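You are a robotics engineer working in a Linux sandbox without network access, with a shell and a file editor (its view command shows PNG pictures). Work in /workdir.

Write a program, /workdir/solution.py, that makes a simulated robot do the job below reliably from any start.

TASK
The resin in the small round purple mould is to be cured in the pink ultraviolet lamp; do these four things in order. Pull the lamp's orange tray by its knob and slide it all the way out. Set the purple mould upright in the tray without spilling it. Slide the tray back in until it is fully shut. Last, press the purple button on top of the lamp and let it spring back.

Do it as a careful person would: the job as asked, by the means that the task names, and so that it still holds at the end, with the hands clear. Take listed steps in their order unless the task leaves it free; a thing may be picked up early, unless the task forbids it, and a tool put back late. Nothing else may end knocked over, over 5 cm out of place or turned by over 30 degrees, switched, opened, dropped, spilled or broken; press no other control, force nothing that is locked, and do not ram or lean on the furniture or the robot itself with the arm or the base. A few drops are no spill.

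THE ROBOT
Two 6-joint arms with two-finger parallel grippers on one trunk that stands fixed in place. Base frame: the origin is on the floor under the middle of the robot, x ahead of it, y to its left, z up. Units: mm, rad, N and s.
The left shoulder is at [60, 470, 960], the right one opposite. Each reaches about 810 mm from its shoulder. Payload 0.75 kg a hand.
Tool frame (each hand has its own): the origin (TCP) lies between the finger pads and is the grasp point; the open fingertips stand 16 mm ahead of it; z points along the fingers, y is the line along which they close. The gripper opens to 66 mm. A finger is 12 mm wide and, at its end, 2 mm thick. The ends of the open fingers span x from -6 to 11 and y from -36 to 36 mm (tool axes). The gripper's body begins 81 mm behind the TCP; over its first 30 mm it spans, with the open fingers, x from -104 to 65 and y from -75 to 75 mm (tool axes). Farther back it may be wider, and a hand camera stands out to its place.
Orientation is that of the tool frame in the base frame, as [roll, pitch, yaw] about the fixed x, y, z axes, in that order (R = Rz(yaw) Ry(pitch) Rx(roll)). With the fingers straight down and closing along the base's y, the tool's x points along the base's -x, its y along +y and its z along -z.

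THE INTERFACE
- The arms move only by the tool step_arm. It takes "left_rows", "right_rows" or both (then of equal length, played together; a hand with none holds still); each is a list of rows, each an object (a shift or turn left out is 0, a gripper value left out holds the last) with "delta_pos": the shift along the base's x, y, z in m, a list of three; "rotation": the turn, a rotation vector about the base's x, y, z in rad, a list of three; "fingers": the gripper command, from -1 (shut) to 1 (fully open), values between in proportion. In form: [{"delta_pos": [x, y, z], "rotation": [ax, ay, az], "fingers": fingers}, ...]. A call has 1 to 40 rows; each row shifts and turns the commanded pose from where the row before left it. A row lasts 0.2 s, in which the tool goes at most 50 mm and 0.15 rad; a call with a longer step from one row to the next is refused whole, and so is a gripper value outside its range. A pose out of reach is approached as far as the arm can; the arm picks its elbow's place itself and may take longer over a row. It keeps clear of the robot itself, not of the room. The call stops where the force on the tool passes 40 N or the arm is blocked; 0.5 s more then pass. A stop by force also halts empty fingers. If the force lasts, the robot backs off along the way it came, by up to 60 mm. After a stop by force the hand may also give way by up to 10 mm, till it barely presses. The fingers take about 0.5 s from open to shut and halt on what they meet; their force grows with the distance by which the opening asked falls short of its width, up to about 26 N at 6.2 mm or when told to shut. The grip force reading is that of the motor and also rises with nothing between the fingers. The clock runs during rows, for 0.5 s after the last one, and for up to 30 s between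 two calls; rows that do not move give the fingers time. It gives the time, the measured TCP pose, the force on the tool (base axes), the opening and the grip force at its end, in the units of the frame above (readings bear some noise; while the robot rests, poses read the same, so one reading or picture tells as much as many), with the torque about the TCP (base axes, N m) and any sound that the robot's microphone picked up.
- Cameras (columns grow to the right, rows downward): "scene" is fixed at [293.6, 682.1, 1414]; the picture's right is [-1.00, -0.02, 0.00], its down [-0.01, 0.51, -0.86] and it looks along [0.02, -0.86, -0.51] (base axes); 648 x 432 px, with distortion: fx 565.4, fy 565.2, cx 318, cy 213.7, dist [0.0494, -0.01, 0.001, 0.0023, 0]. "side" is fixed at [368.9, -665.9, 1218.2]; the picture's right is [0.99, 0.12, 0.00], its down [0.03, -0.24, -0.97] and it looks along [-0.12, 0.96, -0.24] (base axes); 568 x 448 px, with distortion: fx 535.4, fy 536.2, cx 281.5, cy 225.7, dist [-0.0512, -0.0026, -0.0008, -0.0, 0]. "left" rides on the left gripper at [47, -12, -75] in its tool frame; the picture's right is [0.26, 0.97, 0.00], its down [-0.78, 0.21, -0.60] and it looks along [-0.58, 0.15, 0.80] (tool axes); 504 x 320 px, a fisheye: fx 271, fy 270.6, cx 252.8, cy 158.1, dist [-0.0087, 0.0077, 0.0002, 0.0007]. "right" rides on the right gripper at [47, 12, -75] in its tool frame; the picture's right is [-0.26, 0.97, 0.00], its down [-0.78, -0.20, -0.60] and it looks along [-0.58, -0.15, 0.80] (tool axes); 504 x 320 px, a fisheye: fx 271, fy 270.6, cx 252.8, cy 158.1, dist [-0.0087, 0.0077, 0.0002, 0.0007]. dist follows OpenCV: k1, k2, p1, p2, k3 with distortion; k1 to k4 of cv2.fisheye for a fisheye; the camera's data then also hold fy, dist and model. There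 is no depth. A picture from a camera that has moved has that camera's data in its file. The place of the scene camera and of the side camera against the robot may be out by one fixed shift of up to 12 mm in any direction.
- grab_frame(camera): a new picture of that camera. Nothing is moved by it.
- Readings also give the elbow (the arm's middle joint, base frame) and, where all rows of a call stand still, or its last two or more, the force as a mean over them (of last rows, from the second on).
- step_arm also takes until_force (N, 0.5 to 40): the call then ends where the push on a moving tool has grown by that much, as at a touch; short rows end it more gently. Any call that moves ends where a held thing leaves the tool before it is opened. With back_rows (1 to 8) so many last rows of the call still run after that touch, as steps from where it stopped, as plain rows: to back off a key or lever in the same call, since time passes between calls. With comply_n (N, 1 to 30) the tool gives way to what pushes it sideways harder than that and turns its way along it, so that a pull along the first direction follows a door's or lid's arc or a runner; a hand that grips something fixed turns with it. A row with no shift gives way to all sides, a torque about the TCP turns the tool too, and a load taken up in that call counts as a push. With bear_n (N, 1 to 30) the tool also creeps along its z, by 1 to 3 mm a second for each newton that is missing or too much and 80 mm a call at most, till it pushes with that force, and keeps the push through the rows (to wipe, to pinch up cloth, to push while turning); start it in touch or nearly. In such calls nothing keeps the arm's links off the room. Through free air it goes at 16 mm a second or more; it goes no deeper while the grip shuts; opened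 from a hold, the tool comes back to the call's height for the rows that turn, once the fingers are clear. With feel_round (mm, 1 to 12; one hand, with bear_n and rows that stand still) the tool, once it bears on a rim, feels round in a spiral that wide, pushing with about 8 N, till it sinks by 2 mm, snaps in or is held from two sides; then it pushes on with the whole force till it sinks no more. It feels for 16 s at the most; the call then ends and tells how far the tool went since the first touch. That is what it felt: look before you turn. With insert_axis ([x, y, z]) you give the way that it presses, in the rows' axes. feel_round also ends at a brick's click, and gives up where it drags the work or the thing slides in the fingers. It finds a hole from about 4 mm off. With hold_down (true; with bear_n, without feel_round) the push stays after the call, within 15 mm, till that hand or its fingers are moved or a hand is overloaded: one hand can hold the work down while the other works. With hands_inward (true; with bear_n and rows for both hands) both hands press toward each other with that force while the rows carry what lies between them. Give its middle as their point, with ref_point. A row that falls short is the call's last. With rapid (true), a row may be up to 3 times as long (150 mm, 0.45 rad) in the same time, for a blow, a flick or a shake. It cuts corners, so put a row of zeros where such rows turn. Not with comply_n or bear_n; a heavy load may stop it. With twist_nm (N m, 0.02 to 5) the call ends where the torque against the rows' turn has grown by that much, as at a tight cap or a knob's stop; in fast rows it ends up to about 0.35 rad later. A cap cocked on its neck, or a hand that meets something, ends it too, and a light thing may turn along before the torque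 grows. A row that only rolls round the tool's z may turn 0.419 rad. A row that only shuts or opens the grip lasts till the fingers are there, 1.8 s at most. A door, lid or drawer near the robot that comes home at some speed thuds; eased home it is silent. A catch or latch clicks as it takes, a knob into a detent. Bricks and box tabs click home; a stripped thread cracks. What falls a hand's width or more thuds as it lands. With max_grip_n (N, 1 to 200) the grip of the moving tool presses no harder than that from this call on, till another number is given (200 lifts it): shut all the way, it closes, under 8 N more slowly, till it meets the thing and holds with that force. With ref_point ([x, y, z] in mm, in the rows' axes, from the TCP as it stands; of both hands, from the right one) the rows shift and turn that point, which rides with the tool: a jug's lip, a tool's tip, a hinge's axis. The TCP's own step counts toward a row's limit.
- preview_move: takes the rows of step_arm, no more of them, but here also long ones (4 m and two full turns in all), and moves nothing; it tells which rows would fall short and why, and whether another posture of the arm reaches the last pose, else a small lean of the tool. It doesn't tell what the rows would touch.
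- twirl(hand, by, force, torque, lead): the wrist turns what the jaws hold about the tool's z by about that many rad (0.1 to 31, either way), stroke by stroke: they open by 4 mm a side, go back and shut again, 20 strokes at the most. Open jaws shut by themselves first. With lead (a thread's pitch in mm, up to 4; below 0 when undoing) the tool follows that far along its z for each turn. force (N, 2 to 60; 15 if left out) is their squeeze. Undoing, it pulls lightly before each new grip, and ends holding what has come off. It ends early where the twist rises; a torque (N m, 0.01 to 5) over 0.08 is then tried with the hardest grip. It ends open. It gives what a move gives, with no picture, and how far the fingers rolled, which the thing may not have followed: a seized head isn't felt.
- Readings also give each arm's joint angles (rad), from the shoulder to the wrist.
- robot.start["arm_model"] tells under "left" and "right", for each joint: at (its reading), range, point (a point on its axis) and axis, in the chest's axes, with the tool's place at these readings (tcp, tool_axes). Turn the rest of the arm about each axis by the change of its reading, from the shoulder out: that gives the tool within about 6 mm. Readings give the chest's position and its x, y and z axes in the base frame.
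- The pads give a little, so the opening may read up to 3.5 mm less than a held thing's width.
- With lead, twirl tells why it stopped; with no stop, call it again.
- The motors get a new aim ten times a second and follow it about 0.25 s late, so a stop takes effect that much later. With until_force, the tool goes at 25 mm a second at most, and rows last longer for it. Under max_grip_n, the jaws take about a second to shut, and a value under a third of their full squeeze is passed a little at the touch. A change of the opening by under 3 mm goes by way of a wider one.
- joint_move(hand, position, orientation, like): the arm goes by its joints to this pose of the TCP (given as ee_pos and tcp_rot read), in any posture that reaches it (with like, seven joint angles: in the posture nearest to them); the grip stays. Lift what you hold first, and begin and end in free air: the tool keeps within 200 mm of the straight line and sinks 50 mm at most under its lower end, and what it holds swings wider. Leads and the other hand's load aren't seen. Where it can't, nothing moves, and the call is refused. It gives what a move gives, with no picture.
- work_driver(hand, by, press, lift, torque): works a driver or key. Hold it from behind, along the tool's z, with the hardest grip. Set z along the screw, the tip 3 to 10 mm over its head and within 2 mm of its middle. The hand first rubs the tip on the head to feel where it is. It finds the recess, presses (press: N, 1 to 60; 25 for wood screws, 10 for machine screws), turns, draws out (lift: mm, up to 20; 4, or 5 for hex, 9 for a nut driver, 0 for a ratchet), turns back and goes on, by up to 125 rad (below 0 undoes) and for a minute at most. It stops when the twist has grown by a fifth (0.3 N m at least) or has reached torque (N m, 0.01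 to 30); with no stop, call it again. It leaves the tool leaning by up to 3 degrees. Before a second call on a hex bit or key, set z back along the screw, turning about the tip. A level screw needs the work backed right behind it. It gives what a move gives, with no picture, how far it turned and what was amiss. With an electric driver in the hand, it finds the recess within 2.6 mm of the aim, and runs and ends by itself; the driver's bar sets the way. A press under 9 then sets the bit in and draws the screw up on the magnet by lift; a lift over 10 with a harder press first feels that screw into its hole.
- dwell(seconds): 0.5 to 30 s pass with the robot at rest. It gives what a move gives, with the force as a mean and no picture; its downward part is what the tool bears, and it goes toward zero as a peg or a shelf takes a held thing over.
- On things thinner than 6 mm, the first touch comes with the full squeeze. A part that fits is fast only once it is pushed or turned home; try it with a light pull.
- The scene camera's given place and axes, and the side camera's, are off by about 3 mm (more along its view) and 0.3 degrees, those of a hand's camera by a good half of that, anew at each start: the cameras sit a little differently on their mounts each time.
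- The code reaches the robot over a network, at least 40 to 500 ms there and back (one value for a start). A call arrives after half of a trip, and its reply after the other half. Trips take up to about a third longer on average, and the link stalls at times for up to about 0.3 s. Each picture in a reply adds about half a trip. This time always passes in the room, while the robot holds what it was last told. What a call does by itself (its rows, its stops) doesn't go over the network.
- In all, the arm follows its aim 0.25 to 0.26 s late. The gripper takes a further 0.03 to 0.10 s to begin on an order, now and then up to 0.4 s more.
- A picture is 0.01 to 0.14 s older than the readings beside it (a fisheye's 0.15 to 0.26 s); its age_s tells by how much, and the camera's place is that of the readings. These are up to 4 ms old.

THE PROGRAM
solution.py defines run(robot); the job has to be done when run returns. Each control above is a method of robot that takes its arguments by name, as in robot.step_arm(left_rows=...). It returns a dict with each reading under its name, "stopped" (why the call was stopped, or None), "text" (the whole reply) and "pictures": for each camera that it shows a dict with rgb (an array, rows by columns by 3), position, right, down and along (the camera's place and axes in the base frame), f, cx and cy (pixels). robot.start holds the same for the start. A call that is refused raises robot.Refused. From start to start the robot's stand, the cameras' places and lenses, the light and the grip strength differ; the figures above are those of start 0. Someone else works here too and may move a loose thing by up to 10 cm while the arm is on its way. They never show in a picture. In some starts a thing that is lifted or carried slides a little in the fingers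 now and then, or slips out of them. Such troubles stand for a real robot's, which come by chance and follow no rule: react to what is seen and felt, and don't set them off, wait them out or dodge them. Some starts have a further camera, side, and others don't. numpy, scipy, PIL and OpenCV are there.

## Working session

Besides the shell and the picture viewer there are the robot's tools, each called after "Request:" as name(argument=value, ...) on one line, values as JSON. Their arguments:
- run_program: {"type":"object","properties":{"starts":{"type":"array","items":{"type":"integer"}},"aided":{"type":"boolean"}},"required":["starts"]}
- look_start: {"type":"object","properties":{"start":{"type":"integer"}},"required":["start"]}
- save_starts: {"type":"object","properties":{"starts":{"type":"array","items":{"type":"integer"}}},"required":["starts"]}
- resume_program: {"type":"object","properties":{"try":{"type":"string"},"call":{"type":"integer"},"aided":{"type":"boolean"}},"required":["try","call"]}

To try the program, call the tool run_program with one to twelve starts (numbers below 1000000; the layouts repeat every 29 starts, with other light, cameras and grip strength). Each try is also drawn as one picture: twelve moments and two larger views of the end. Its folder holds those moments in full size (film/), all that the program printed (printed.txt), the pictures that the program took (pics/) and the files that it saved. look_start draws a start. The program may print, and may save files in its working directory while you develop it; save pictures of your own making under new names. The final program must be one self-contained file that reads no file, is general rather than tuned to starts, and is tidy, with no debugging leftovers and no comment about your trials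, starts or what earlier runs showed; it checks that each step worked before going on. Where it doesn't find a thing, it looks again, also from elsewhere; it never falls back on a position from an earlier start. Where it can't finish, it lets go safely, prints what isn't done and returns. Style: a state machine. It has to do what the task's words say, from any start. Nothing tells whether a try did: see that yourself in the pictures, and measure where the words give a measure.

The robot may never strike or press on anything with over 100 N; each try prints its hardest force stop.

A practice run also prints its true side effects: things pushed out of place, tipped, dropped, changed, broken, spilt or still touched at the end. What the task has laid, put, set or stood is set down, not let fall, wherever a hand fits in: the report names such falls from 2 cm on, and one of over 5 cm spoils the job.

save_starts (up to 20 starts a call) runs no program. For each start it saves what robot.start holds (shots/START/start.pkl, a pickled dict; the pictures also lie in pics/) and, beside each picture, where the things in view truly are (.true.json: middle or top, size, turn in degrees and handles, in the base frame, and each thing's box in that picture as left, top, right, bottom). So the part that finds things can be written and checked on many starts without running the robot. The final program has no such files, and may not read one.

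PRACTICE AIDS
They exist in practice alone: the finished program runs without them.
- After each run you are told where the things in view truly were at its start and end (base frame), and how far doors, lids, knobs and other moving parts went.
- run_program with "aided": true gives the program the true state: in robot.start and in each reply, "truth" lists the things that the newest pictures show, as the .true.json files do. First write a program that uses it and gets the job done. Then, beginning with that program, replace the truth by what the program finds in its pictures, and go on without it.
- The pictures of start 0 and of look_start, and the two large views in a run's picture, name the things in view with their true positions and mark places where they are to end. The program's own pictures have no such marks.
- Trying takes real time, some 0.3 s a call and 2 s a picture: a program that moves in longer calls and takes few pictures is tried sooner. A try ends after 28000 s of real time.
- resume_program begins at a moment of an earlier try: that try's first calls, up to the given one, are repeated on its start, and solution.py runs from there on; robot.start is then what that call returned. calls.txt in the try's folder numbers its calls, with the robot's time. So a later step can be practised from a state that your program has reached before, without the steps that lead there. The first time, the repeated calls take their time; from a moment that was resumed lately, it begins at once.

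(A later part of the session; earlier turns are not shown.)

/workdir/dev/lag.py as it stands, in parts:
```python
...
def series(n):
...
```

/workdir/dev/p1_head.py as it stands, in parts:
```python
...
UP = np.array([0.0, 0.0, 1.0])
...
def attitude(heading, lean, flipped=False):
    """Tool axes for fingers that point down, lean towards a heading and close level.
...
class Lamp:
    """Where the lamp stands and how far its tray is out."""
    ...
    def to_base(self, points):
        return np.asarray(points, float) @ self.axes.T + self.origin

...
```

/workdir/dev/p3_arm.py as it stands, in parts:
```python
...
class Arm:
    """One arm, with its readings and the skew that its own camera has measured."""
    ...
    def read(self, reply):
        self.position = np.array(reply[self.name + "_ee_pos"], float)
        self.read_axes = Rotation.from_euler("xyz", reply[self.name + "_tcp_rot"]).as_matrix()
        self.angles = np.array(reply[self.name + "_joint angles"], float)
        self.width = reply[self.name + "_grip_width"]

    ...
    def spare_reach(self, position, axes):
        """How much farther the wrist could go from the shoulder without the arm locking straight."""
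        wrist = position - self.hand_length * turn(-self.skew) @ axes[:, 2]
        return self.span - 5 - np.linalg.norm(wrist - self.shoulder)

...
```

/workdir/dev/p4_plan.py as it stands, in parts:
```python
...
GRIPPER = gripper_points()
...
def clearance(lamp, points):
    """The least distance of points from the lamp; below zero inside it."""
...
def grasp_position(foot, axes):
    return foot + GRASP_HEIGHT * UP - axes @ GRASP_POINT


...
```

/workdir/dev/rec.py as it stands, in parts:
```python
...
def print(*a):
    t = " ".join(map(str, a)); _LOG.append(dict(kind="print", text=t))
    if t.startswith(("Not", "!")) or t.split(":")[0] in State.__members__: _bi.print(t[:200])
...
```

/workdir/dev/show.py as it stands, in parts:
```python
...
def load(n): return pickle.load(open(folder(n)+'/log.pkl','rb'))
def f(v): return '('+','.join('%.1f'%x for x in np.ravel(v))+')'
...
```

```bash
cd /workdir && python - <<'E'
import sys; sys.path.insert(0,'dev')
from show import *
for run,h,lo,hi in (('9_15','left',25,48),('9_13','right',156,168)):
  L=load(run)
  for e in L:
    if e['kind']=='step_arm' and (lo<=e['n']<=hi):
        r=e['reply']; rows=e['args'].get(h+'_rows'); 
        if not rows: continue
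        d=1000*sum(np.array(x.get('delta_pos',[0,0,0])) for x in rows); rr=np.degrees(sum(np.array(x.get('rotation',[0,0,0])) for x in rows))
        print(e['n'],e['where'][-12:],f(d),f(rr),'p',f(r[h+'_ee_pos']),'q',np.degrees(r[h+'_joint angles']).round().astype(int),np.round(r[h+'_contact_force']),(r['stopped'] or '')[:100])
E
python dev/show.py 9_15 plan,pick sp | head -12
```

```text
25 lan/use/park (-41.7,214.8,122.8) (-0.9,26.2,-0.6) p (230.7,326.8,1119.4) q [ 45 -30   0 107  -6  95  45] [-1. -3. -9.] 
26 plan/use (0.0,0.0,0.0) (30.4,-5.6,-177.3) p (228.5,329.3,1125.4) q [  45  -29    0  105   -6   98 -134] [ -6.   8. -12.] 
27 plan (88.9,-229.4,-139.8) (1.5,-20.8,-1.8) p (318.4,102.1,983.1) q [  66   12    0   94  -30   66 -104] [-7. 16. -3.] 
29 pick (-18.3,-185.4,-1.6) (-2.8,-1.5,-0.0) p (301.2,-84.5,977.7) q [  76   53    0   26  -29   92 -107] [-7. 34. -8.] 
31 pick (27.4,6.3,-42.6) (-2.0,-0.5,0.0) p (325.2,-78.5,913.3) q [  73   51    0   43  -29   78 -103] [ 10. -37.   1.] 
33 pick (12.4,-1.6,-18.4) (0.0,0.0,0.0) p (337.3,-80.0,915.4) q [  72   50    0   43  -29   76 -103] [-11.  29.  -4.] 
34 pick (0.3,-0.1,-20.5) (1.7,0.5,0.1) p (337.5,-80.3,896.8) q [  72   53    0   42  -29   76 -103] [-9. 27. -1.] 
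35 pick (12.6,-1.3,-20.2) (0.0,0.0,0.0) p (348.5,-81.4,878.7) q [  71   55    0   41  -29   74 -103] [-13.  30.   2.] 
36 pick (1.6,-0.2,-2.1) (0.0,0.0,0.0) p (348.8,-81.9,878.7) q [  71   55    0   41  -29   74 -103] [-14.  29.   3.] 
37 pick (0.0,0.0,0.0) (0.0,0.0,0.0) p (350.2,-82.5,878.7) q [  71   55    0   41  -29   74 -103] [-12.  30.   4.] 
39 carry/bring (1.1,-3.0,34.6) (-2.0,-0.7,0.0) p (353.0,-84.0,890.9) q [  71   55    0   39  -29   75 -104] [ 0. -5. -4.] 
41 carry/bring (21.4,12.5,-0.7) (0.0,0.0,0.0) p (374.3,-71.5,883.6) q [  68   55    0   41  -29   73 -106] [-4. 12. -2.] stopped in row 5 (left hand): the force on the tool passed its limit at 40 N (the readings are from 
42 let_go (0.0,0.0,0.0) (0.0,0.0,0.0) p (374.4,-71.7,883.3) q [  68   55    0   41  -29   73 -106] [  4. -13.   2.] 
43 _go/back_off (-40.1,0.4,69.2) (0.0,0.0,0.0) p (337.2,-72.0,934.8) q [  72   51    0   37  -29   83 -107] [-0.  6. -8.] 
44 let_go/park (-107.2,402.0,175.2) (-1.4,19.7,-0.2) p (230.5,324.8,1140.1) q [  45  -30    0  103   -6   97 -135] [ 4. -8.  3.] 
45 let_go/park (0.0,0.0,0.0) (-33.6,9.6,176.6) p (227.0,328.8,1141.4) q [ 45 -30   0 103  -6  99  45] [ -6.   6. -11.] 
156 ess/back_off (-32.7,-27.1,42.4) (0.0,0.0,0.0) p (531.6,-66.6,1026.9) q [ 40  26   0  70   4  41   1] [ 18.  14.   1.] 
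157 press (0.0,0.0,0.0) (0.0,0.0,0.0) p (530.5,-67.3,1026.0) q [ 40  26   0  71   4  40   1] [ 18.  14.   2.] 
158 let_go (0.0,0.0,0.0) (0.0,0.0,0.0) p (530.4,-67.3,1026.4) q [ 40  26   0  71   4  40   1] [12.  9. -1.] 
159 _go/back_off (-43.5,-35.6,56.9) (0.0,0.0,0.0) p (490.3,-100.3,1089.7) q [ 40  14   0  77   4  45   1] [ 16.  12.   3.] 
160 let_go/park (-260.3,-229.7,20.5) (-12.0,33.9,-38.8) p (227.6,-331.0,1130.8) q [ 45 -31   0 106  -6  96  47] [ 7.  8.  6.] 
166 survey/park (6.8,5.4,-28.5) (-1.5,6.0,2.3) p (230.2,-329.4,1107.2) q [ 41 -29   0 108  -2  96  43] [-2.  0.  7.] 
167 ss/face_knob (200.1,244.8,-144.5) (0.6,-26.1,0.5) p (429.2,-87.1,954.4) q [ 55  24   0  82 -28  58  67] [ -9. -13.  -0.] 
168 ss/face_knob (1.2,2.7,27.5) (2.9,-2.1,-1.0) p (431.8,-83.3,960.4) q [ 55  24   0  81 -28  57  68] [ 2.  1. -8.] 
   47 plan lamp (466.5,120.0,854.6) yaw 0.5 out 111.4 skew (1.0,0.1,0.5) kp
   >> plan left 30 0 0 [-47. -15.  18.] 12.269241945499932
   51 pick mould (355.2,-78.6,854.3) skew (1.6,0.9,0.5)
   52 pick fit_mould None
   55 pick mould (354.1,-81.6,856.7) skew (1.0,1.6,0.5)
   56 pick mould (371.5,-92.5,778.3) skew (1.3,0.2,0.5)
   63 pick mould (355.1,-82.4,857.9) skew (0.6,0.5,0.5)
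   >> held [-7.8 -0.  21. ] [-6.3 -0.3 20.4] [-0.4  0.4  0. ] 51.8
   97 plan lamp (462.8,120.2,854.3) yaw 0.4 out 108.0 skew (1.0,0.2,0.3) kp
   >> plan left 25 0 0 [-47. -15.  18.] 13.195529073251686
   101 pick mould (377.5,-68.3,855.3) skew (1.2,1.6,0.2)
   102 pick mould (371.1,-481.0,798.5) skew (0.3,0.3,0.3)
```

```bash
cd /workdir && python - <<'E'
import sys,re; sys.path.insert(0,'dev')
from show import *
L=load('9_13')
for e in L:
    if e['kind']=='step_arm' and e['n'] in (171,176,182,189,191):
        r=e['reply']; print(e['n'],np.degrees(r['right_joint angles']).round().astype(int),[l for l in r['text'].split('\n') if not re.match(r'(left|right)_|chest|time',l)])
for e in L:
    if e['kind']=='fit_lamp' and 'survey' in e['where'] and e['result']: print(f(e['pos']),f(e['result']['thing']['origin']),round(e['result']['thing']['yaw'],1),round(e['result']['thing']['out']),e['result']['parts'],f(e['result']['skew']))
import glob
print('stops and reach')
for d in sorted(glob.glob('runs/00[5-9]_*/log.pkl')):
    L=pickle.load(open(d,'rb'))
    for e in L:
        if e['kind']=='step_arm' and 'reply' in e:
            r=e['reply']; h='left' if 'left_rows' in e['args'] else 'right'
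            ex=[l for l in r['text'].split('\n') if 'out of reach' in l]
            if (r['stopped'] or ex) and '009_start14' not in d and 'as much as was asked' not in (r['stopped'] or ''):
                rows=e['args'][h+'_rows']; dd=1000*np.array([x.get('delta_pos',[0,0,0]) for x in rows])
                print(d[5:16],e['n'],e['where'][-16:],h[0],'elbow %.0f'%np.degrees(r[h+'_joint angles'][3]),f(dd.sum(0)),'vmax %.0f'%(np.linalg.norm(dd,axis=1).max()*5),(r['stopped'] or '')[8:17],(ex or [''])[0][58:140])
m=L[0]['reply']['arm_model']['right']; P=np.array(m['point']); print(np.linalg.norm(P[3]-P[1]),np.linalg.norm(P[5]-P[3]),np.linalg.norm(m['tcp']-P[5]))
E
```

```text
171 [44 48  0 17 -7 94 28] ['right hand out of reach, approached as far as the arm can: row 1 (row 1: the arm is stretched; short by 8.0 mm and 0.035 rad)', "right joints allow a turn about the tool's z of: [2.443, -3.491]"]
176 [44 53  0 11 -6 95 26] ['right hand out of reach, approached as far as the arm can: row 1 (row 1: the arm is stretched; short by 18.0 mm and 0.017 rad)', "right joints allow a turn about the tool's z of: [2.443, -3.491]"]
182 [43 54  0 11 -5 94 26] ['right hand out of reach, approached as far as the arm can: row 3 (row 3: the arm is stretched; short by 6.0 mm and 0.0 rad)', "right joints allow a turn about the tool's z of: [2.618, -3.491]"]
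189 [43 58  0 12 -5 85 26] ['right hand out of reach, approached as far as the arm can: row 15 (row 15: the arm is stretched; short by 5.0 mm and 0.0 rad)', "right joints allow a turn about the tool's z of: [2.618, -3.491]", 'heard: click, click']
191 [43 58  0 12 -5 85 26] ['right hand out of reach, approached as far as the arm can: row 2 (row 2: the arm is stretched; short by 11.0 mm and 0.0 rad)', "right joints allow a turn about the tool's z of: [2.618, -3.491]", 'heard: click, click']
(331.6,575.2,1442.4) (514.4,19.3,871.2) 0.1 29 {'panel', 'button'} (0.0,-0.1,-0.0)
(175.3,-742.7,1175.2) (503.3,3.5,870.6) -0.1 28 {'knob', 'panel', 'button'} (0.0,0.0,0.0)
(331.6,575.2,1442.4) (512.7,20.8,869.6) -0.7 109 {'panel', 'button'} (0.0,0.1,0.0)
(175.3,-742.7,1175.2) (491.2,-16.4,877.6) -1.3 102 {'knob', 'panel', 'button'} (0.1,0.0,0.0)
(331.6,575.2,1442.4) (512.7,20.9,869.2) -0.7 109 {'panel', 'button'} (0.1,0.1,0.0)
(175.3,-742.7,1175.2) (494.0,-11.3,875.6) -1.3 103 {'knob', 'panel', 'button'} (0.0,0.1,0.0)
(331.6,575.2,1442.4) (512.6,21.4,869.6) -0.7 109 {'panel', 'button'} (0.1,0.1,0.0)
(175.3,-742.7,1175.2) (488.6,-22.6,879.5) -1.5 100 {'knob', 'panel', 'button'} (0.1,0.0,-0.0)
(331.6,575.2,1442.4) (555.2,-85.7,788.6) -0.5 8 {'panel', 'button'} (0.0,-0.2,-0.0)
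(175.3,-742.7,1175.2) (501.5,-1.8,871.4) -0.6 -3 {'knob', 'panel', 'button'} (-0.1,0.0,0.0)
stops and reachTraceback (most recent call last):
  File "<stdin>", line 14, in <module>
TypeError: tuple indices must be integers or slices, not str
```

View /workdir/runs/009_start13/film.png

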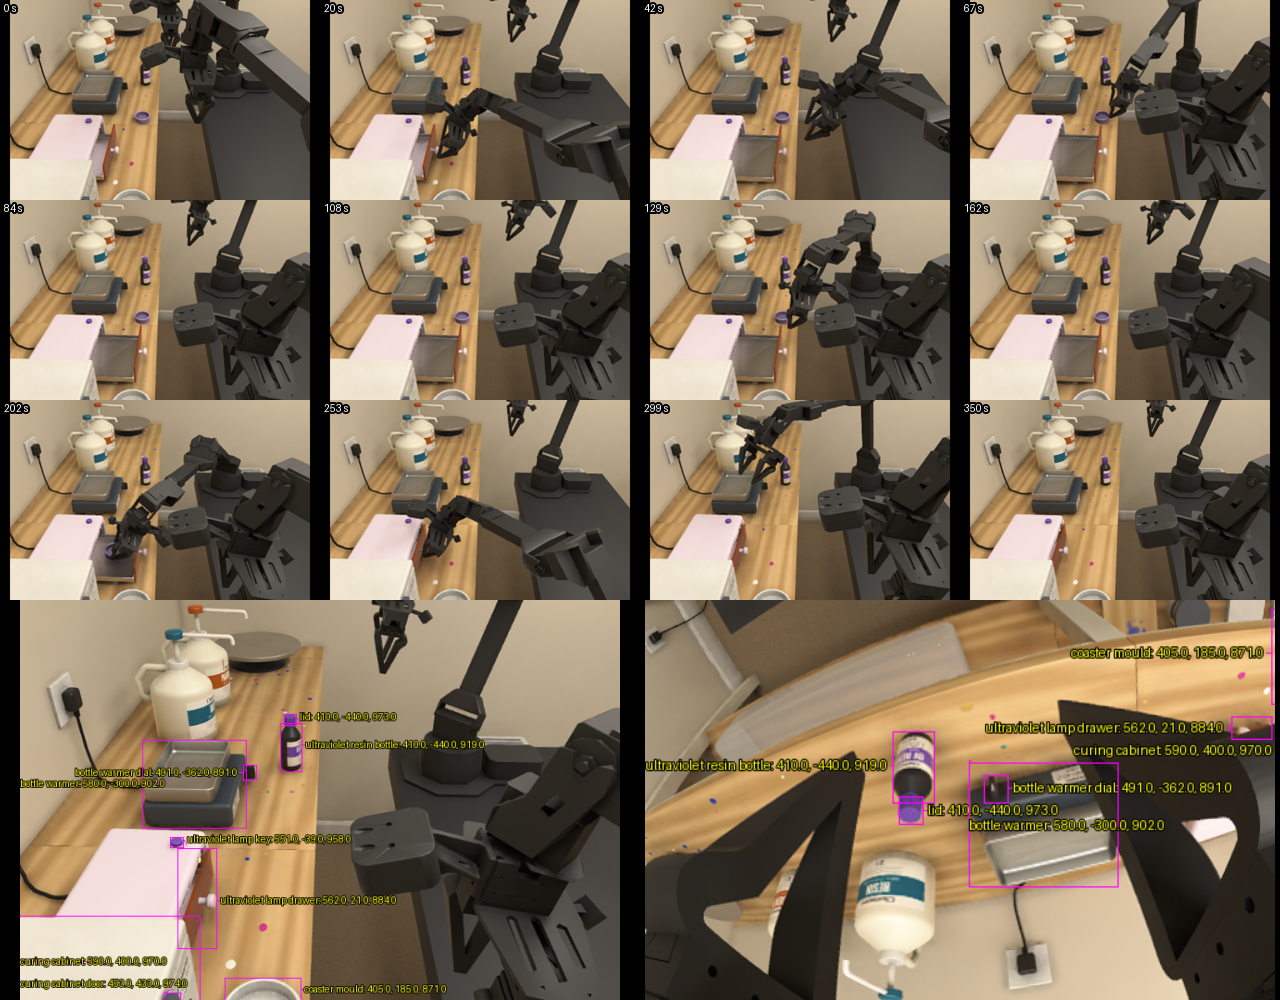

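```bash
cd /workdir && ls runs | tr '\n' ' '; python - <<'E'
import sys,re,glob; sys.path.insert(0,'dev')
from show import *
print()
for d in sorted(glob.glob('runs/00[7-9]_*/log.pkl')):
    L=pickle.load(open(d,'rb'))
    if not isinstance(L[0],dict): continue
    fits=[e for e in L if e['kind']=='fit_lamp' and e['result'] and 'survey' not in e['where']]
    def get(p,i): 
        x=[e for e in fits if e['where'].startswith(p)]; return x[i]['result'] if x else None
    a,o,b,r=get('open_tray',-1),get('plan',0),get('shut_tray',-1),get('press',0)
    pl=[e['text'] for e in L if e['kind']=='print' and e['text'].startswith('plan')]
    if not(a and o and pl): continue
    arm=pl[0].split()[1]
    pr=[e for e in L if e['kind']=='grab_frame' and e['where'].startswith('press')]
    if arm=='left': pred=a['thing']['origin']; sk=a['skew']
    elif r and b and pr[0]['args']['camera']=='right': pred=r['thing']['origin']-b['thing']['origin']+a['thing']['origin']; sk=r['skew']
    else: continue
    print(d[5:16],arm,'over-front',f(o['thing']['origin']-[o['thing']['out']-110,0,0]-pred),'skew front',f(sk),'over',f(o['skew']),''.join(p[0] for p in sorted(o['parts'])))
print('stops and reach')
for d in sorted(glob.glob('runs/00[5-9]_*/log.pkl')):
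    L=pickle.load(open(d,'rb'))
    if not isinstance(L[0],dict): continue
    for e in L:
        if e['kind']=='step_arm' and 'reply' in e:
            r=e['reply']; h='left' if 'left_rows' in e['args'] else 'right'
            ex=[l for l in r['text'].split('\n') if 'out of reach' in l]
            if (r['stopped'] and 'as much as was asked' not in r['stopped']) or (ex and '009_start14' not in d and '009_start13' not in d):
                rows=e['args'][h+'_rows']; dd=1000*np.array([x.get('delta_pos',[0,0,0]) for x in rows])
                print(d[5:16],e['n'],e['where'][-16:],h[0],'elbow %.0f'%np.degrees(r[h+'_joint angles'][3]),f(dd.sum(0)),'vmax %.0f'%(np.linalg.norm(dd,axis=1).max()*5),(r['stopped'] or '')[8:17],(ex or [''])[0][58:140])
m=L[0]['reply']['arm_model']['right']; P=np.array(m['point']); print(np.linalg.norm(P[3]-P[1]),np.linalg.norm(P[5]-P[3]),np.linalg.norm(m['tcp']-P[5]))
E
```

```text
003_start0 004_start0 005_start0 006_start0 006_start41 007_start0 007_start41 008_start1 008_start2 008_start3 008_start4 008_start5 008_start6 009_start10 009_start11 009_start12 009_start13 009_start14 009_start15 009_start16 009_start7 009_start8 009_start9 
008_start1/ right over-front (0.0,3.3,-15.6) skew front (-3.7,-2.9,3.9) over (-3.0,-2.2,3.6) p
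008_start3/ left over-front (0.4,0.7,-0.9) skew front (2.9,-2.1,-2.8) over (3.2,-1.9,-2.8) kp
008_start4/ right over-front (5.4,1.8,5.5) skew front (3.5,3.0,-0.2) over (2.7,2.5,-0.1) kp
008_start6/ left over-front (2.8,-4.7,3.3) skew front (0.3,-4.1,-1.2) over (1.2,-4.4,-0.9) kp
009_start10 right over-front (-2.6,1.8,-0.7) skew front (2.1,-0.2,-5.3) over (-0.5,1.2,-5.4) kp
009_start12 left over-front (3.8,5.1,-0.4) skew front (6.3,-0.5,-3.0) over (5.8,1.0,-4.1) p
009_start13 right over-front (-20.7,-5.2,9.5) skew front (-2.8,-3.9,0.9) over (0.0,5.5,2.2) p
009_start14 right over-front (-6.1,11.4,-9.7) skew front (0.7,3.5,-1.2) over (-1.3,9.8,-2.0) p
009_start15 left over-front (-2.9,-0.1,-4.0) skew front (0.8,0.2,0.5) over (1.0,0.1,0.5) kp
009_start16 right over-front (4.4,-2.9,2.2) skew front (-1.9,-0.9,2.3) over (-1.5,-0.5,2.4) p
009_start7/ right over-front (-1.2,3.9,-2.4) skew front (1.4,-1.0,-0.7) over (1.2,-0.7,-0.8) p
009_start9/ left over-front (-9.1,-0.1,16.6) skew front (0.7,0.2,2.3) over (0.9,11.1,2.0) p
stops and reach
008_start1/ 62 release/back_off r elbow 17 (-20.3,-0.4,56.5) vmax 93   row 5 (row 5: the arm is stretched; short by 6.0 mm and 0.0 rad)
009_start10 58 release/back_off r elbow 14 (-14.3,0.3,58.3) vmax 93   row 4 (row 4: the arm is stretched; short by 15.0 mm and 0.0 rad)
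009_start12 29 pick l elbow 16 (19.9,-169.5,19.2) vmax 191  row 7 (row 7: the arm is stretched; short by 7.0 mm and 0.0 rad)
009_start12 30 pick l elbow 15 (-1.9,-2.7,6.3) vmax 35  row 1 (row 1: the arm is stretched; short by 5.0 mm and 0.0 rad)
009_start14 40 pick r elbow 107 (0.0,0.0,0.0) vmax 0 in row 1  
009_start14 123 survey/park r elbow 1 (-180.4,-389.9,70.8) vmax 157 in row 25 
009_start14 195 let_go/park r elbow 2 (-211.9,-244.1,-16.6) vmax 198 in row 16 
009_start15 41 carry/bring l elbow 41 (21.4,12.5,-0.7) vmax 44 in row 5  
009_start15 68 carry/bring l elbow 35 (18.1,12.9,-1.2) vmax 56 in row 4  
009_start15 99 carry/bring l elbow 31 (13.6,5.5,22.5) vmax 57 in row 5  
009_start15 129 carry/bring l elbow 38 (1.7,3.1,-1.5) vmax 19 in row 2  
009_start15 145 pick l elbow 32 (-2.4,6.5,26.5) vmax 55 in row 4  
009_start15 147 let_go/back_off l elbow 16 (-33.9,-1.2,50.5) vmax 89  row 7 (row 7: the arm is stretched; short by 15.0 mm and 0.0 rad)
009_start16 59 release/back_off r elbow 18 (-19.9,1.0,78.8) vmax 93   row 6 (row 6: the arm is stretched; short by 7.0 mm and 0.0 rad)
009_start9/ 31 pick l elbow 17 (3.2,3.0,-57.3) vmax 140  row 1 (row 1: the arm is stretched; short by 13.0 mm and 0.017 rad)
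009_start9/ 50 pick l elbow 14 (3.1,-187.5,9.4) vmax 180  row 8 (row 8: the arm is stretched; short by 3.0 mm and 0.0 rad)
009_start9/ 68 pick l elbow 15 (2.4,-187.7,9.2) vmax 180  row 8 (row 8: the arm is stretched; short by 4.0 mm and 0.0 rad)
009_start9/ 86 pick l elbow 12 (-1.2,-184.7,6.7) vmax 177  row 8 (row 8: the arm is stretched; short by 4.0 mm and 0.0 rad)
009_start9/ 106 pick l elbow 15 (1.7,-189.7,8.6) vmax 182  row 8 (row 8: the arm is stretched; short by 7.0 mm and 0.0 rad)
305.8481322486701 299.9634144358275 199.71987883032574
```

```bash
cd /workdir && python dev/show.py 9_14 pick,carry msp | cut -c1-160 | head -22; python - <<'E'
import sys,re,glob; sys.path.insert(0,'dev')
from show import *
for d in sorted(glob.glob('runs/00[7-9]_*/log.pkl')):
    L=pickle.load(open(d,'rb'))
    if not isinstance(L[0],dict): continue
    H=[np.array(re.findall(r'-?\d+\.?\d*',e['text']),float) for e in L if e['kind']=='print' and e['text'].startswith('held')]
    if H: H=np.array(H); print(d[5:16],len(H),'first-plan',f(H[0,3:6]-H[0,:3]),'range',f(np.ptp(H[:,3:6],axis=0)),'tilt',f(np.abs(H[:,6:8]).max(0)),'w',H[0,9],H[-1,9])
L=load('9_14'); print([e['reply']['text'][-700:] for e in L if e.get('n')==40])
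E
```

```text
29 pick r d (-21.0,-159.7,28.8) p (337.8,-119.9,1007.7) F 6,17,1 w 65.9  
30 pick r d (1.3,-3.1,-31.2) p (337.7,-124.9,990.0) F -0,4,8 w 65.9  
   49 pick mould (385.8,-119.8,848.3) skew (-1.4,10.7,-2.0)
32 pick r d (21.6,5.3,-82.8) p (359.1,-119.5,908.5) F 0,4,6 w 65.9  
   52 pick mould (395.7,-117.8,853.1) skew (-2.7,9.0,-2.1)
34 pick r d (16.3,0.9,-17.7) p (372.7,-123.0,885.6) F -8,-12,3 w 65.9  
35 pick r d (2.7,4.4,5.2) p (376.3,-117.2,890.4) F -8,-13,0 w 65.9  
36 pick r d (15.4,-0.6,-17.3) p (389.8,-118.4,877.8) F -13,-13,9 w 65.9  
37 pick r d (1.9,0.6,-4.7) p (391.7,-117.1,878.1) F -17,-17,16 w 65.9  
38 pick r d (0.0,-0.7,-5.0) p (393.3,-115.7,877.9) F -16,-10,20 w 65.9  
39 pick r d (-1.6,-2.1,-4.8) p (393.7,-114.9,877.9) F -13,-0,26 w 65.9  
40 pick r d (0.0,0.0,0.0) p (394.8,-118.0,877.8) F -2,-2,0 w 52.3 STOP 1 (right hand): the force on the tool passed its limit at 40 N (the readings are from aft
   61 pick mould (398.9,-116.9,859.7) skew (-1.3,8.1,-1.9)
   >> held [-12.1   0.   21.5] [-6.  -1.  17.5] [-0.  -1.7  0. ] 52.3
42 bring r d (2.2,2.8,29.4) p (394.4,-116.0,893.3) F -2,-2,-10 w 52.1  stops so far: 1, the hardest at 40 N
43 bring r d (-0.2,-3.9,-20.9) p (396.7,-116.4,892.9) F -1,2,5 w 52.1  stops so far: 1, the hardest at 40 N
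44 bring r d (-1.2,-1.4,-3.1) p (396.3,-117.1,890.9) F 0,4,6 w 52.1  stops so far: 1, the hardest at 40 N
   67 carry mould (400.0,-115.7,872.6) skew (-1.2,7.7,-1.9)
   >> held [-12.1   0.   21.5] [-6.1 -1.1 17.7] [ 0.1 -2.1  0. ] 52.1
46 bring r d (18.7,9.3,1.8) p (411.3,-111.0,887.8) F -10,-12,1 w 52.1  stops so far: 1, the hardest at 40 N
47 bring r d (3.7,3.2,4.9) p (415.5,-107.0,892.1) F -9,-14,0 w 52.1  stops so far: 1, the hardest at 40 N
48 bring r d (18.1,8.4,2.3) p (433.7,-98.9,894.5) F -10,-15,1 w 52.1  stops so far: 1, the hardest at 40 N
008_start1/ 5 first-plan (1.2,0.1,0.5) range (0.3,0.7,0.2) tilt (0.6,0.2) w 52.5 52.5
008_start2/ 5 first-plan (0.8,1.1,-0.2) range (0.5,0.2,0.4) tilt (0.4,0.7) w 52.4 52.4
008_start3/ 4 first-plan (1.8,-0.5,-0.3) range (0.2,0.4,0.4) tilt (0.7,0.4) w 52.0 52.0
008_start4/ 5 first-plan (0.3,-0.2,-0.2) range (0.1,0.3,0.4) tilt (0.2,0.2) w 52.6 52.6
008_start5/ 5 first-plan (0.3,-1.8,-0.2) range (0.5,0.2,0.4) tilt (0.3,0.7) w 51.4 51.4
008_start6/ 5 first-plan (0.7,0.7,-1.0) range (0.3,0.4,0.4) tilt (0.3,0.4) w 50.9 50.9
009_start10 5 first-plan (1.5,0.0,-0.2) range (0.4,0.7,0.4) tilt (0.8,0.8) w 52.2 52.2
009_start11 5 first-plan (1.5,1.7,0.2) range (0.5,0.3,0.8) tilt (0.3,0.5) w 51.7 51.7
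009_start12 5 first-plan (0.0,0.9,0.2) range (0.6,0.4,0.7) tilt (0.6,0.9) w 52.3 52.3
009_start13 5 first-plan (2.9,-1.7,-0.3) range (0.8,0.4,1.0) tilt (0.9,0.5) w 52.3 51.9
009_start14 4 first-plan (6.1,-1.0,-4.0) range (0.1,0.2,0.7) tilt (0.3,2.1) w 52.3 52.1
009_start15 8 first-plan (1.5,-0.3,-0.6) range (4.6,0.8,2.9) tilt (0.6,0.6) w 51.8 51.8
009_start16 5 first-plan (1.0,1.9,-0.2) range (0.2,0.9,0.7) tilt (0.5,0.4) w 52.6 51.8
009_start7/ 5 first-plan (0.9,-1.1,-0.1) range (0.4,0.3,0.3) tilt (0.3,0.2) w 51.9 51.9
009_start8/ 5 first-plan (0.8,-0.1,-0.6) range (0.6,0.5,0.4) tilt (0.2,0.1) w 52.1 52.1
["118.0, 877.8]\nright_tcp_rot: [-3.1, -0.723, -0.002]\nright_contact_force: [-1.7, -1.7, 0.3]\nright_mean force: [-12.71, -1.57, 26.05]\nright_wrist_torque: [0.1, 0.11, 0.0]\nright_grip_width: 52.3\nright_gripper_force: 21.5\nright_joint angles: [1.038, 0.379, 0.0, 1.874, -1.007, 0.707, -1.381]\nright_elbow: [144.1, -327.2, 1217.0]\nright joints allow a turn about the tool's z of: [4.363, -1.571]\nchest position: [0.1, -0.0, 959.9]\nchest axes: [[1.0, 0.0001, 0.0001], [-0.0001, 1.0, 0.0], [-0.0001, 0.0, 1.0]]\nstops so far: 1, the hardest at 40 N\nstopped in row 1 (right hand): the force on the tool passed its limit at 40 N (the readings are from after the stop); the commanded pose is now the measured one"]
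```

```bash
cd /workdir && cat /tmp/t3.py | head -30; cat > /tmp/t4.py <<'E'
import pickle,time
exec(''.join(open('/workdir/dev/'+n).read() for n in ('p1_head.py','p2_vision.py','p3_arm.py','p4_plan.py')))
np.set_printoptions(precision=1,suppress=True,linewidth=200)
class R: start=pickle.load(open('/workdir/shots/0/start.pkl','rb'))
arms=[Arm(R,'left'),Arm(R,'right')]
for nm,o in (('A',(465,120)),('B',(515,20)),('C',(515,70))):
  lamp=Lamp(np.array([*o,860.]),0,110)
  for arm in arms:
    print(nm,arm.name)
    for h in (0,10,20,30):
      h*=-arm.side; s=''
      for lean in (20,25,30,35,40):
        best=None
        for x in (-41,-44,-47,-50,-53):
          for y in (-38,-25):
            ax=attitude(h,lean,True); p=grasp_position(lamp.to_base([x,y,18]),ax)
            c=min(clearance(lamp,p+d*UP+GRIPPER@ax.T) for d in (0,22)); sp=arm.spare_reach(p+22*UP,ax)
            if best is None or c+.02*sp>best[0]+.02*best[1]: best=(c,sp,x,y)
        s+=' | L%d c%5.1f sp%4.0f (%d,%d)'%(lean,*best)
      print('  h%3d'%h,s)
E
python /tmp/t4.py
```

```text
import time
exec(''.join(open(f'/workdir/dev/{p}.py').read() for p in('p1_head','p2_vision','p3_arm','p4_plan')))
import pickle
class R: start=pickle.load(open('/workdir/shots/0/start.pkl','rb'))
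arms=[Arm(R,'left'),Arm(R,'right')]
print(len(GRIPPER))
for name,O in[('A',(465,120)),('C',(515,70)),('B',(515,20))]:
    lamp=Lamp(np.array([*O,860.]),0,110)
    for d in [(0,0),(0,-100),(0,70),(60,-60),(60,40),(-30,-90)]:
        t=time.time(); c,room=plan_carry(arms,lamp,np.array([-110+d[0],-200+d[1],0.]),tray_goals(-1))
        print(name,d,c.arm.name,c.lean,c.first_heading,c.last_heading,c.goal,round(room,1),round(time.time()-t,2))
    a,ax=plan_touch(arms,lamp,lamp.to_base(BUTTON)+[-5,0,25],range(10,46,5),(0,-20,20,-40,40)); print(a.name,ax[:,2])
A left
  h  0  | L20 c 16.1 sp 108 (-50,-25) | L25 c 15.5 sp 116 (-44,-25) | L30 c 14.7 sp 125 (-41,-25) | L35 c 11.9 sp 136 (-41,-25) | L40 c  7.0 sp 147 (-41,-25)
  h-10  | L20 c 17.1 sp 111 (-41,-25) | L25 c 12.1 sp 125 (-41,-25) | L30 c  8.2 sp 139 (-41,-25) | L35 c  3.5 sp 152 (-41,-25) | L40 c -0.2 sp 171 (-53,-25)
  h-20  | L20 c 11.0 sp 118 (-41,-25) | L25 c  5.6 sp 134 (-41,-25) | L30 c  1.0 sp 149 (-41,-25) | L35 c -1.5 sp 168 (-47,-25) | L40 c -1.3 sp 182 (-47,-25)
  h-30  | L20 c  5.8 sp 123 (-41,-25) | L25 c  2.2 sp 140 (-41,-25) | L30 c -0.8 sp 157 (-41,-25) | L35 c -1.6 sp 177 (-47,-25) | L40 c -1.8 sp 195 (-50,-25)
A right
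  h  0  | L20 c 16.1 sp -49 (-50,-25) | L25 c 15.5 sp -42 (-44,-25) | L30 c 14.7 sp -35 (-41,-25) | L35 c 11.9 sp -27 (-41,-25) | L40 c  7.0 sp -20 (-41,-25)
  h 10  | L20 c 14.3 sp -41 (-44,-25) | L25 c 12.1 sp -31 (-41,-25) | L30 c  8.2 sp -20 (-41,-25) | L35 c  3.5 sp  -9 (-41,-25) | L40 c -0.2 sp  17 (-53,-38)
  h 20  | L20 c 11.0 sp -34 (-41,-25) | L25 c  5.6 sp -20 (-41,-25) | L30 c  1.0 sp   5 (-41,-38) | L35 c -1.5 sp  20 (-47,-38) | L40 c -1.3 sp  33 (-47,-38)
  h 30  | L20 c  5.8 sp -27 (-41,-25) | L25 c  2.2 sp   0 (-41,-38) | L30 c -0.8 sp  15 (-41,-38) | L35 c -1.6 sp  33 (-47,-38) | L40 c -1.8 sp  48 (-50,-38)
B left
  h  0  | L20 c 16.1 sp   2 (-50,-25) | L25 c 15.5 sp   9 (-44,-25) | L30 c 14.7 sp  18 (-41,-25) | L35 c 11.9 sp  28 (-41,-25) | L40 c  7.0 sp  38 (-41,-25)
  h-10  | L20 c 17.1 sp   6 (-41,-25) | L25 c 12.1 sp  19 (-41,-25) | L30 c  8.2 sp  32 (-41,-25) | L35 c  3.5 sp  44 (-41,-25) | L40 c -0.2 sp  62 (-53,-25)
  h-20  | L20 c 11.0 sp  13 (-41,-25) | L25 c  5.6 sp  28 (-41,-25) | L30 c  1.0 sp  43 (-41,-25) | L35 c -1.5 sp  61 (-47,-25) | L40 c -1.3 sp  75 (-47,-25)
  h-30  | L20 c  5.8 sp  18 (-41,-25) | L25 c  2.2 sp  35 (-41,-25) | L30 c -0.8 sp  52 (-41,-25) | L35 c -1.6 sp  71 (-47,-25) | L40 c -1.8 sp  88 (-50,-25)
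B right
  h  0  | L20 c 16.1 sp  10 (-50,-25) | L25 c 15.5 sp  17 (-44,-25) | L30 c 14.7 sp  26 (-41,-25) | L35 c 11.9 sp  37 (-41,-25) | L40 c  7.0 sp  46 (-41,-25)
  h 10  | L20 c 14.3 sp  15 (-44,-25) | L25 c 12.1 sp  27 (-41,-25) | L30 c  8.2 sp  40 (-41,-25) | L35 c  3.5 sp  53 (-41,-25) | L40 c -0.2 sp  82 (-53,-38)
  h 20  | L20 c 11.0 sp  21 (-41,-25) | L25 c  5.6 sp  36 (-41,-25) | L30 c  1.0 sp  61 (-41,-38) | L35 c -1.5 sp  79 (-47,-38) | L40 c -1.3 sp  93 (-47,-38)
  h 30  | L20 c  5.8 sp  26 (-41,-25) | L25 c  2.2 sp  53 (-41,-38) | L30 c -0.8 sp  69 (-41,-38) | L35 c -1.6 sp  89 (-47,-38) | L40 c -1.8 sp 106 (-50,-38)
C left
  h  0  | L20 c 16.1 sp  40 (-50,-25) | L25 c 15.5 sp  49 (-44,-25) | L30 c 14.7 sp  58 (-41,-25) | L35 c 11.9 sp  69 (-41,-25) | L40 c  7.0 sp  79 (-41,-25)
  h-10  | L20 c 17.1 sp  44 (-41,-25) | L25 c 12.1 sp  58 (-41,-25) | L30 c  8.2 sp  71 (-41,-25) | L35 c  3.5 sp  84 (-41,-25) | L40 c -0.2 sp 104 (-53,-25)
  h-20  | L20 c 11.0 sp  50 (-41,-25) | L25 c  5.6 sp  66 (-41,-25) | L30 c  1.0 sp  82 (-41,-25) | L35 c -1.5 sp 100 (-47,-25) | L40 c -1.3 sp 115 (-47,-25)
  h-30  | L20 c  5.8 sp  55 (-41,-25) | L25 c  2.2 sp  72 (-41,-25) | L30 c -0.8 sp  89 (-41,-25) | L35 c -1.6 sp 109 (-47,-25) | L40 c -1.8 sp 127 (-50,-25)
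C right
  h  0  | L20 c 16.1 sp -31 (-50,-25) | L25 c 15.5 sp -23 (-44,-25) | L30 c 14.7 sp -15 (-41,-25) | L35 c 11.9 sp  -5 (-41,-25) | L40 c  7.0 sp   4 (-41,-25)
  h 10  | L20 c 14.3 sp -24 (-44,-25) | L25 c 12.1 sp -13 (-41,-25) | L30 c  8.2 sp  -1 (-41,-25) | L35 c  3.5 sp  11 (-41,-25) | L40 c -0.2 sp  40 (-53,-38)
  h 20  | L20 c 11.0 sp -18 (-41,-25) | L25 c  5.6 sp  -3 (-41,-25) | L30 c  1.0 sp  22 (-41,-38) | L35 c -1.5 sp  39 (-47,-38) | L40 c -1.3 sp  53 (-47,-38)
  h 30  | L20 c  5.8 sp -12 (-41,-25) | L25 c  2.2 sp  14 (-41,-38) | L30 c -0.8 sp  31 (-41,-38) | L35 c -1.6 sp  50 (-47,-38) | L40 c -1.8 sp  66 (-50,-38)
```

```bash
cd /workdir && cat dev/lag.py dev/kin.py | head -70
```

```text
import sys; sys.path.insert(0,'/workdir/dev')
from show import *; from kin import fk
from scipy.spatial.transform import Rotation as Rot
IDX=[0,1,3,4,5,6]
def ik(M,q,P,R):
    q=np.array(q,float)
    for _ in range(30):
        p,r,J=fk(M,q); e=np.r_[P-p,Rot.from_matrix(R@r.T).as_rotvec()]
        d=np.linalg.solve(J,e); q[IDX]+=d*min(1,0.1/np.abs(d).max())
        if np.abs(d).max()<1e-5: break
    return q
def series(n):
    L=load(n); S=L[0]['reply']; out={'left':[],'right':[]}
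    cmd={h:(np.array(S[h+'_ee_pos'],float),Rot.from_euler('xyz',S[h+'_tcp_rot']).as_matrix()) for h in out}
    valid={h:True for h in out}
    for e in L:
        if e['kind']!='step_arm' or 'reply' not in e: continue
        h='left' if 'left_rows' in e['args'] else 'right'; r=e['reply']; P,R=cmd[h]
        for x in e['args'][h+'_rows']:
            P=P+1000*np.array(x.get('delta_pos',[0,0,0])); R=Rot.from_rotvec(x.get('rotation',[0,0,0])).as_matrix()@R
        cmd[h]=(P,R)
        if r['stopped']: valid[h]=False
        M=S['arm_model'][h]; q=np.array(r[h+'_joint angles']); p,rr,J=fk(M,q)
        # express command relative to the reading so that model error cancels
        pr=np.array(r[h+'_ee_pos']); Rr=Rot.from_euler('xyz',r[h+'_tcp_rot']).as_matrix()
        qc=ik(M,q,p+P-pr,R@Rr.T@rr)
        tau=J.T@np.r_[np.array(r[h+'_contact_force'])/1000,r[h+'_wrist_torque']]
        out[h].append(dict(n=e['n'],where=e['where'],q=np.degrees(q[IDX]),qc=np.degrees(qc[IDX]),tau=tau,valid=valid[h]))
    return out
if __name__=='__main__':
    np.set_printoptions(precision=2,suppress=True,linewidth=220,sign=' ',floatmode='fixed')
    S=series(sys.argv[1])[sys.argv[2]]
    for a,b in zip(S,S[1:]):
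        if b['valid'] and int(sys.argv[3])<=b['n']<=int(sys.argv[4]): print(b['n'],'dq',np.clip(b['q']-a['q'],-9,9),'e',b['qc']-b['q'],'tau',b['tau'],'elb %.0f'%b['q'][2])
import numpy as np, pickle
from scipy.spatial.transform import Rotation as Rot
np.set_printoptions(precision=2,suppress=True,linewidth=200)
def fk(M,q):
    R=np.eye(3); t=np.zeros(3); ax=[];pt=[]
    for j in range(7):
        a=np.array(M['axis'][j]);p=np.array(M['point'][j])
        ax.append(R@a); pt.append(R@p+t)
        if not a.any(): continue
        Q=Rot.from_rotvec(a/np.linalg.norm(a)*(q[j]-M['at'][j])).as_matrix()
        t=R@(p-Q@p)+t; R=R@Q
    P=R@M['tcp']+t
    J=np.array([np.r_[np.cross(a,P-p),a] for a,p in zip(ax,pt)]).T[:,[0,1,3,4,5,6]]
    return P+[0,0,960],R@np.array(M['tool_axes']).T,J
if __name__=='__main__':
    L=pickle.load(open('/workdir/runs/004_start0/log.pkl','rb')); M=L[0][1]['arm_model']; prev={h:np.array(L[0][1][h+'_joint angles']) for h in M}; pc=None
    for i,(t,r,c) in enumerate(L):
        if t!='go': continue
        for h in M:
            q=np.array(r[h+'_joint angles']); dq=(q-prev[h])[[0,1,3,4,5,6]]; prev[h]=q
            if np.abs(dq).max()<.008 or 19<i<27: continue
            P,R,J=fk(M[h],q); p=np.array(r[h+'_ee_pos']); Rr=Rot.from_euler('xyz',r[h+'_tcp_rot']).as_matrix()
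            e=np.r_[c[h][0]-p,Rot.from_matrix(c[h][1]@Rr.T).as_rotvec()]
            print(i,h[0],''.join('+' if d>.004 else '-' if d<-.004 else '0' for d in dq),np.degrees(np.linalg.solve(J,e)),np.linalg.norm(P-p).round(1))
```

```bash
cd /workdir && cat > /tmp/t5.py <<'E'
import sys,glob; sys.path.insert(0,'dev')
from lag import *
np.set_printoptions(precision=2,suppress=True,linewidth=220,sign=' ',floatmode='fixed')
for run in ['8_1','8_2','8_4','8_5','9_7','9_8','9_10','9_11','9_13','9_14','9_15','9_16','9_9']:
    S=series(run)
    for h in S:
        up=[];dn=[]
        for a,b in zip(S[h],S[h][1:]):
            if not b['valid'] or not np.isfinite(b['qc']).all() or b['q'][2]<30 or 'slide_tray' == b['where'].split('/')[-1] or b['where']=='press': continue
            d=b['q'][1]-a['q'][1]; e=b['qc'][1]-b['q'][1]
            if d>0.4: up.append(e)
            if d<-0.4: dn.append(e)
        if len(up)>2 and len(dn)>2: print(run,h[0],'fwd',np.percentile(up,[10,50,90]),len(up),'back',np.percentile(dn,[10,50,90]),len(dn),'band %.2f'%(np.median(up)-np.median(dn)))
E
python /tmp/t5.py; python dev/lag.py 9_13 right 139 152
```

```text
8_1 r fwd [-1.29 -0.14  0.31] 17 back [-3.26 -2.40 -1.76] 3 band 2.25
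8_2 r fwd [-0.92  0.23  0.56] 15 back [-1.80 -1.71 -0.72] 3 band 1.95
8_4 r fwd [-0.49  0.10  0.56] 17 back [-2.79 -1.95 -1.65] 3 band 2.05
9_7 l fwd [ 1.11  1.16  1.40] 5 back [-1.12 -1.00 -0.28] 7 band 2.15
9_7 r fwd [-1.13 -0.02  0.72] 20 back [-3.88 -1.81 -1.04] 9 band 1.79
9_8 l fwd [ 0.98  1.19  1.40] 5 back [-1.58 -0.99 -0.16] 9 band 2.18
9_8 r fwd [-0.39  0.21  0.84] 14 back [-3.46 -2.04 -1.70] 4 band 2.25
9_10 l fwd [ 1.00  1.36  1.54] 6 back [-1.32 -1.19 -0.43] 5 band 2.56
9_10 r fwd [-1.01 -0.07  1.81] 20 back [-2.64 -1.66  0.12] 7 band 1.59
9_11 l fwd [ 1.02  1.03  1.07] 5 back [-1.43 -0.99 -0.03] 10 band 2.02
9_11 r fwd [-1.28  0.11  0.66] 17 back [-4.42 -3.00 -1.66] 6 band 3.12
9_13 l fwd [ 0.60  0.77  0.94] 6 back [-1.61 -0.40 -0.15] 9 band 1.18
9_13 r fwd [-0.94  0.32  1.15] 28 back [-3.81 -2.04  3.55] 20 band 2.36
9_14 l fwd [   1.18   74.76  128.67] 11 back [ -0.94  97.65 128.52] 12 band -22.90
9_15 l fwd [-0.49 -0.27  1.14] 7 back [-2.58 -1.17 -0.53] 4 band 0.90
9_16 l fwd [ 1.18  1.26  1.41] 6 back [-1.52 -1.05 -0.27] 6 band 2.31
9_16 r fwd [-0.95  0.14  0.78] 18 back [-2.52 -1.63  0.15] 7 band 1.77
9_9 l fwd [-0.79  1.53  3.51] 14 back [-3.90 -1.34  0.85] 17 band 2.86
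139 dq [ 9.00  9.00 -9.00 -9.00 -2.58  9.00] e [ 0.18  0.38 -0.00 -0.10 -0.75  1.20] tau [-1.35 -0.47  0.67 -0.31  1.78 -0.04] elb 14
140 dq [ 0.86 -4.18  2.06 -1.55 -3.21  1.32] e [ 0.17  0.57  0.00 -0.16 -0.44  0.86] tau [-1.39 -0.09  1.21 -0.25  2.40  0.04] elb 16
141 dq [ 0.23  2.18  4.41 -0.23 -1.49  1.38] e [  0.04   6.15 -11.46  -0.35   4.86  -2.20] tau [-2.22  0.89  2.87 -0.22  4.21  0.07] elb 21
142 dq [ 0.00 -0.40 -3.61 -0.11  1.32 -1.49] e [ -0.13   4.38 -11.46  -0.05   5.14  -2.20] tau [ 0.18  3.30  1.80  0.52  0.27  0.04] elb 17
144 dq [-9.00 -9.00  9.00  9.00 -9.00 -9.00] e [ 0.81  0.11 -2.27 -2.42  0.07  2.03] tau [ 0.36  0.10 -5.11  0.11 -3.56 -0.06] elb 74
145 dq [ 0.29 -2.58  7.62 -1.89 -8.42  0.57] e [ 1.20  0.15 -2.36 -3.31 -0.53  3.42] tau [-0.71  0.21 -5.14  0.00 -3.23  0.08] elb 81
147 dq [-0.86  9.00 -8.71  0.97 -1.49 -1.60] e [ 0.79  2.80 -4.29 -2.74  0.60  3.01] tau [ 0.86  0.79  5.11  0.02  3.54 -0.03] elb 73
149 dq [-0.11  0.11 -0.17  0.11 -0.11  0.11] e [ 0.92  2.75 -4.21 -3.00  0.72  3.03] tau [ 0.62  0.72  4.57  0.11  3.15  0.05] elb 72
150 dq [-0.23  9.00 -9.00 -0.11  5.61  0.17] e [ 0.71  3.28 -5.47 -2.37  1.45  2.16] tau [ 0.86  1.31  5.54  0.03  3.78 -0.03] elb 58
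151 dq [-0.06  0.40  2.12  0.34 -2.52 -0.40] e [ 0.76  3.05 -4.63 -2.70  0.90  2.51] tau [ 0.90 -3.26 -2.99  0.16 -1.06 -0.06] elb 60
152 dq [-0.11  0.17  3.50  0.40 -5.50 -0.57] e [ 0.81  3.63 -3.48 -2.87  1.00  2.76] tau [ 0.20 -9.78 -7.90  0.04 -2.82 -0.12] elb 63
```

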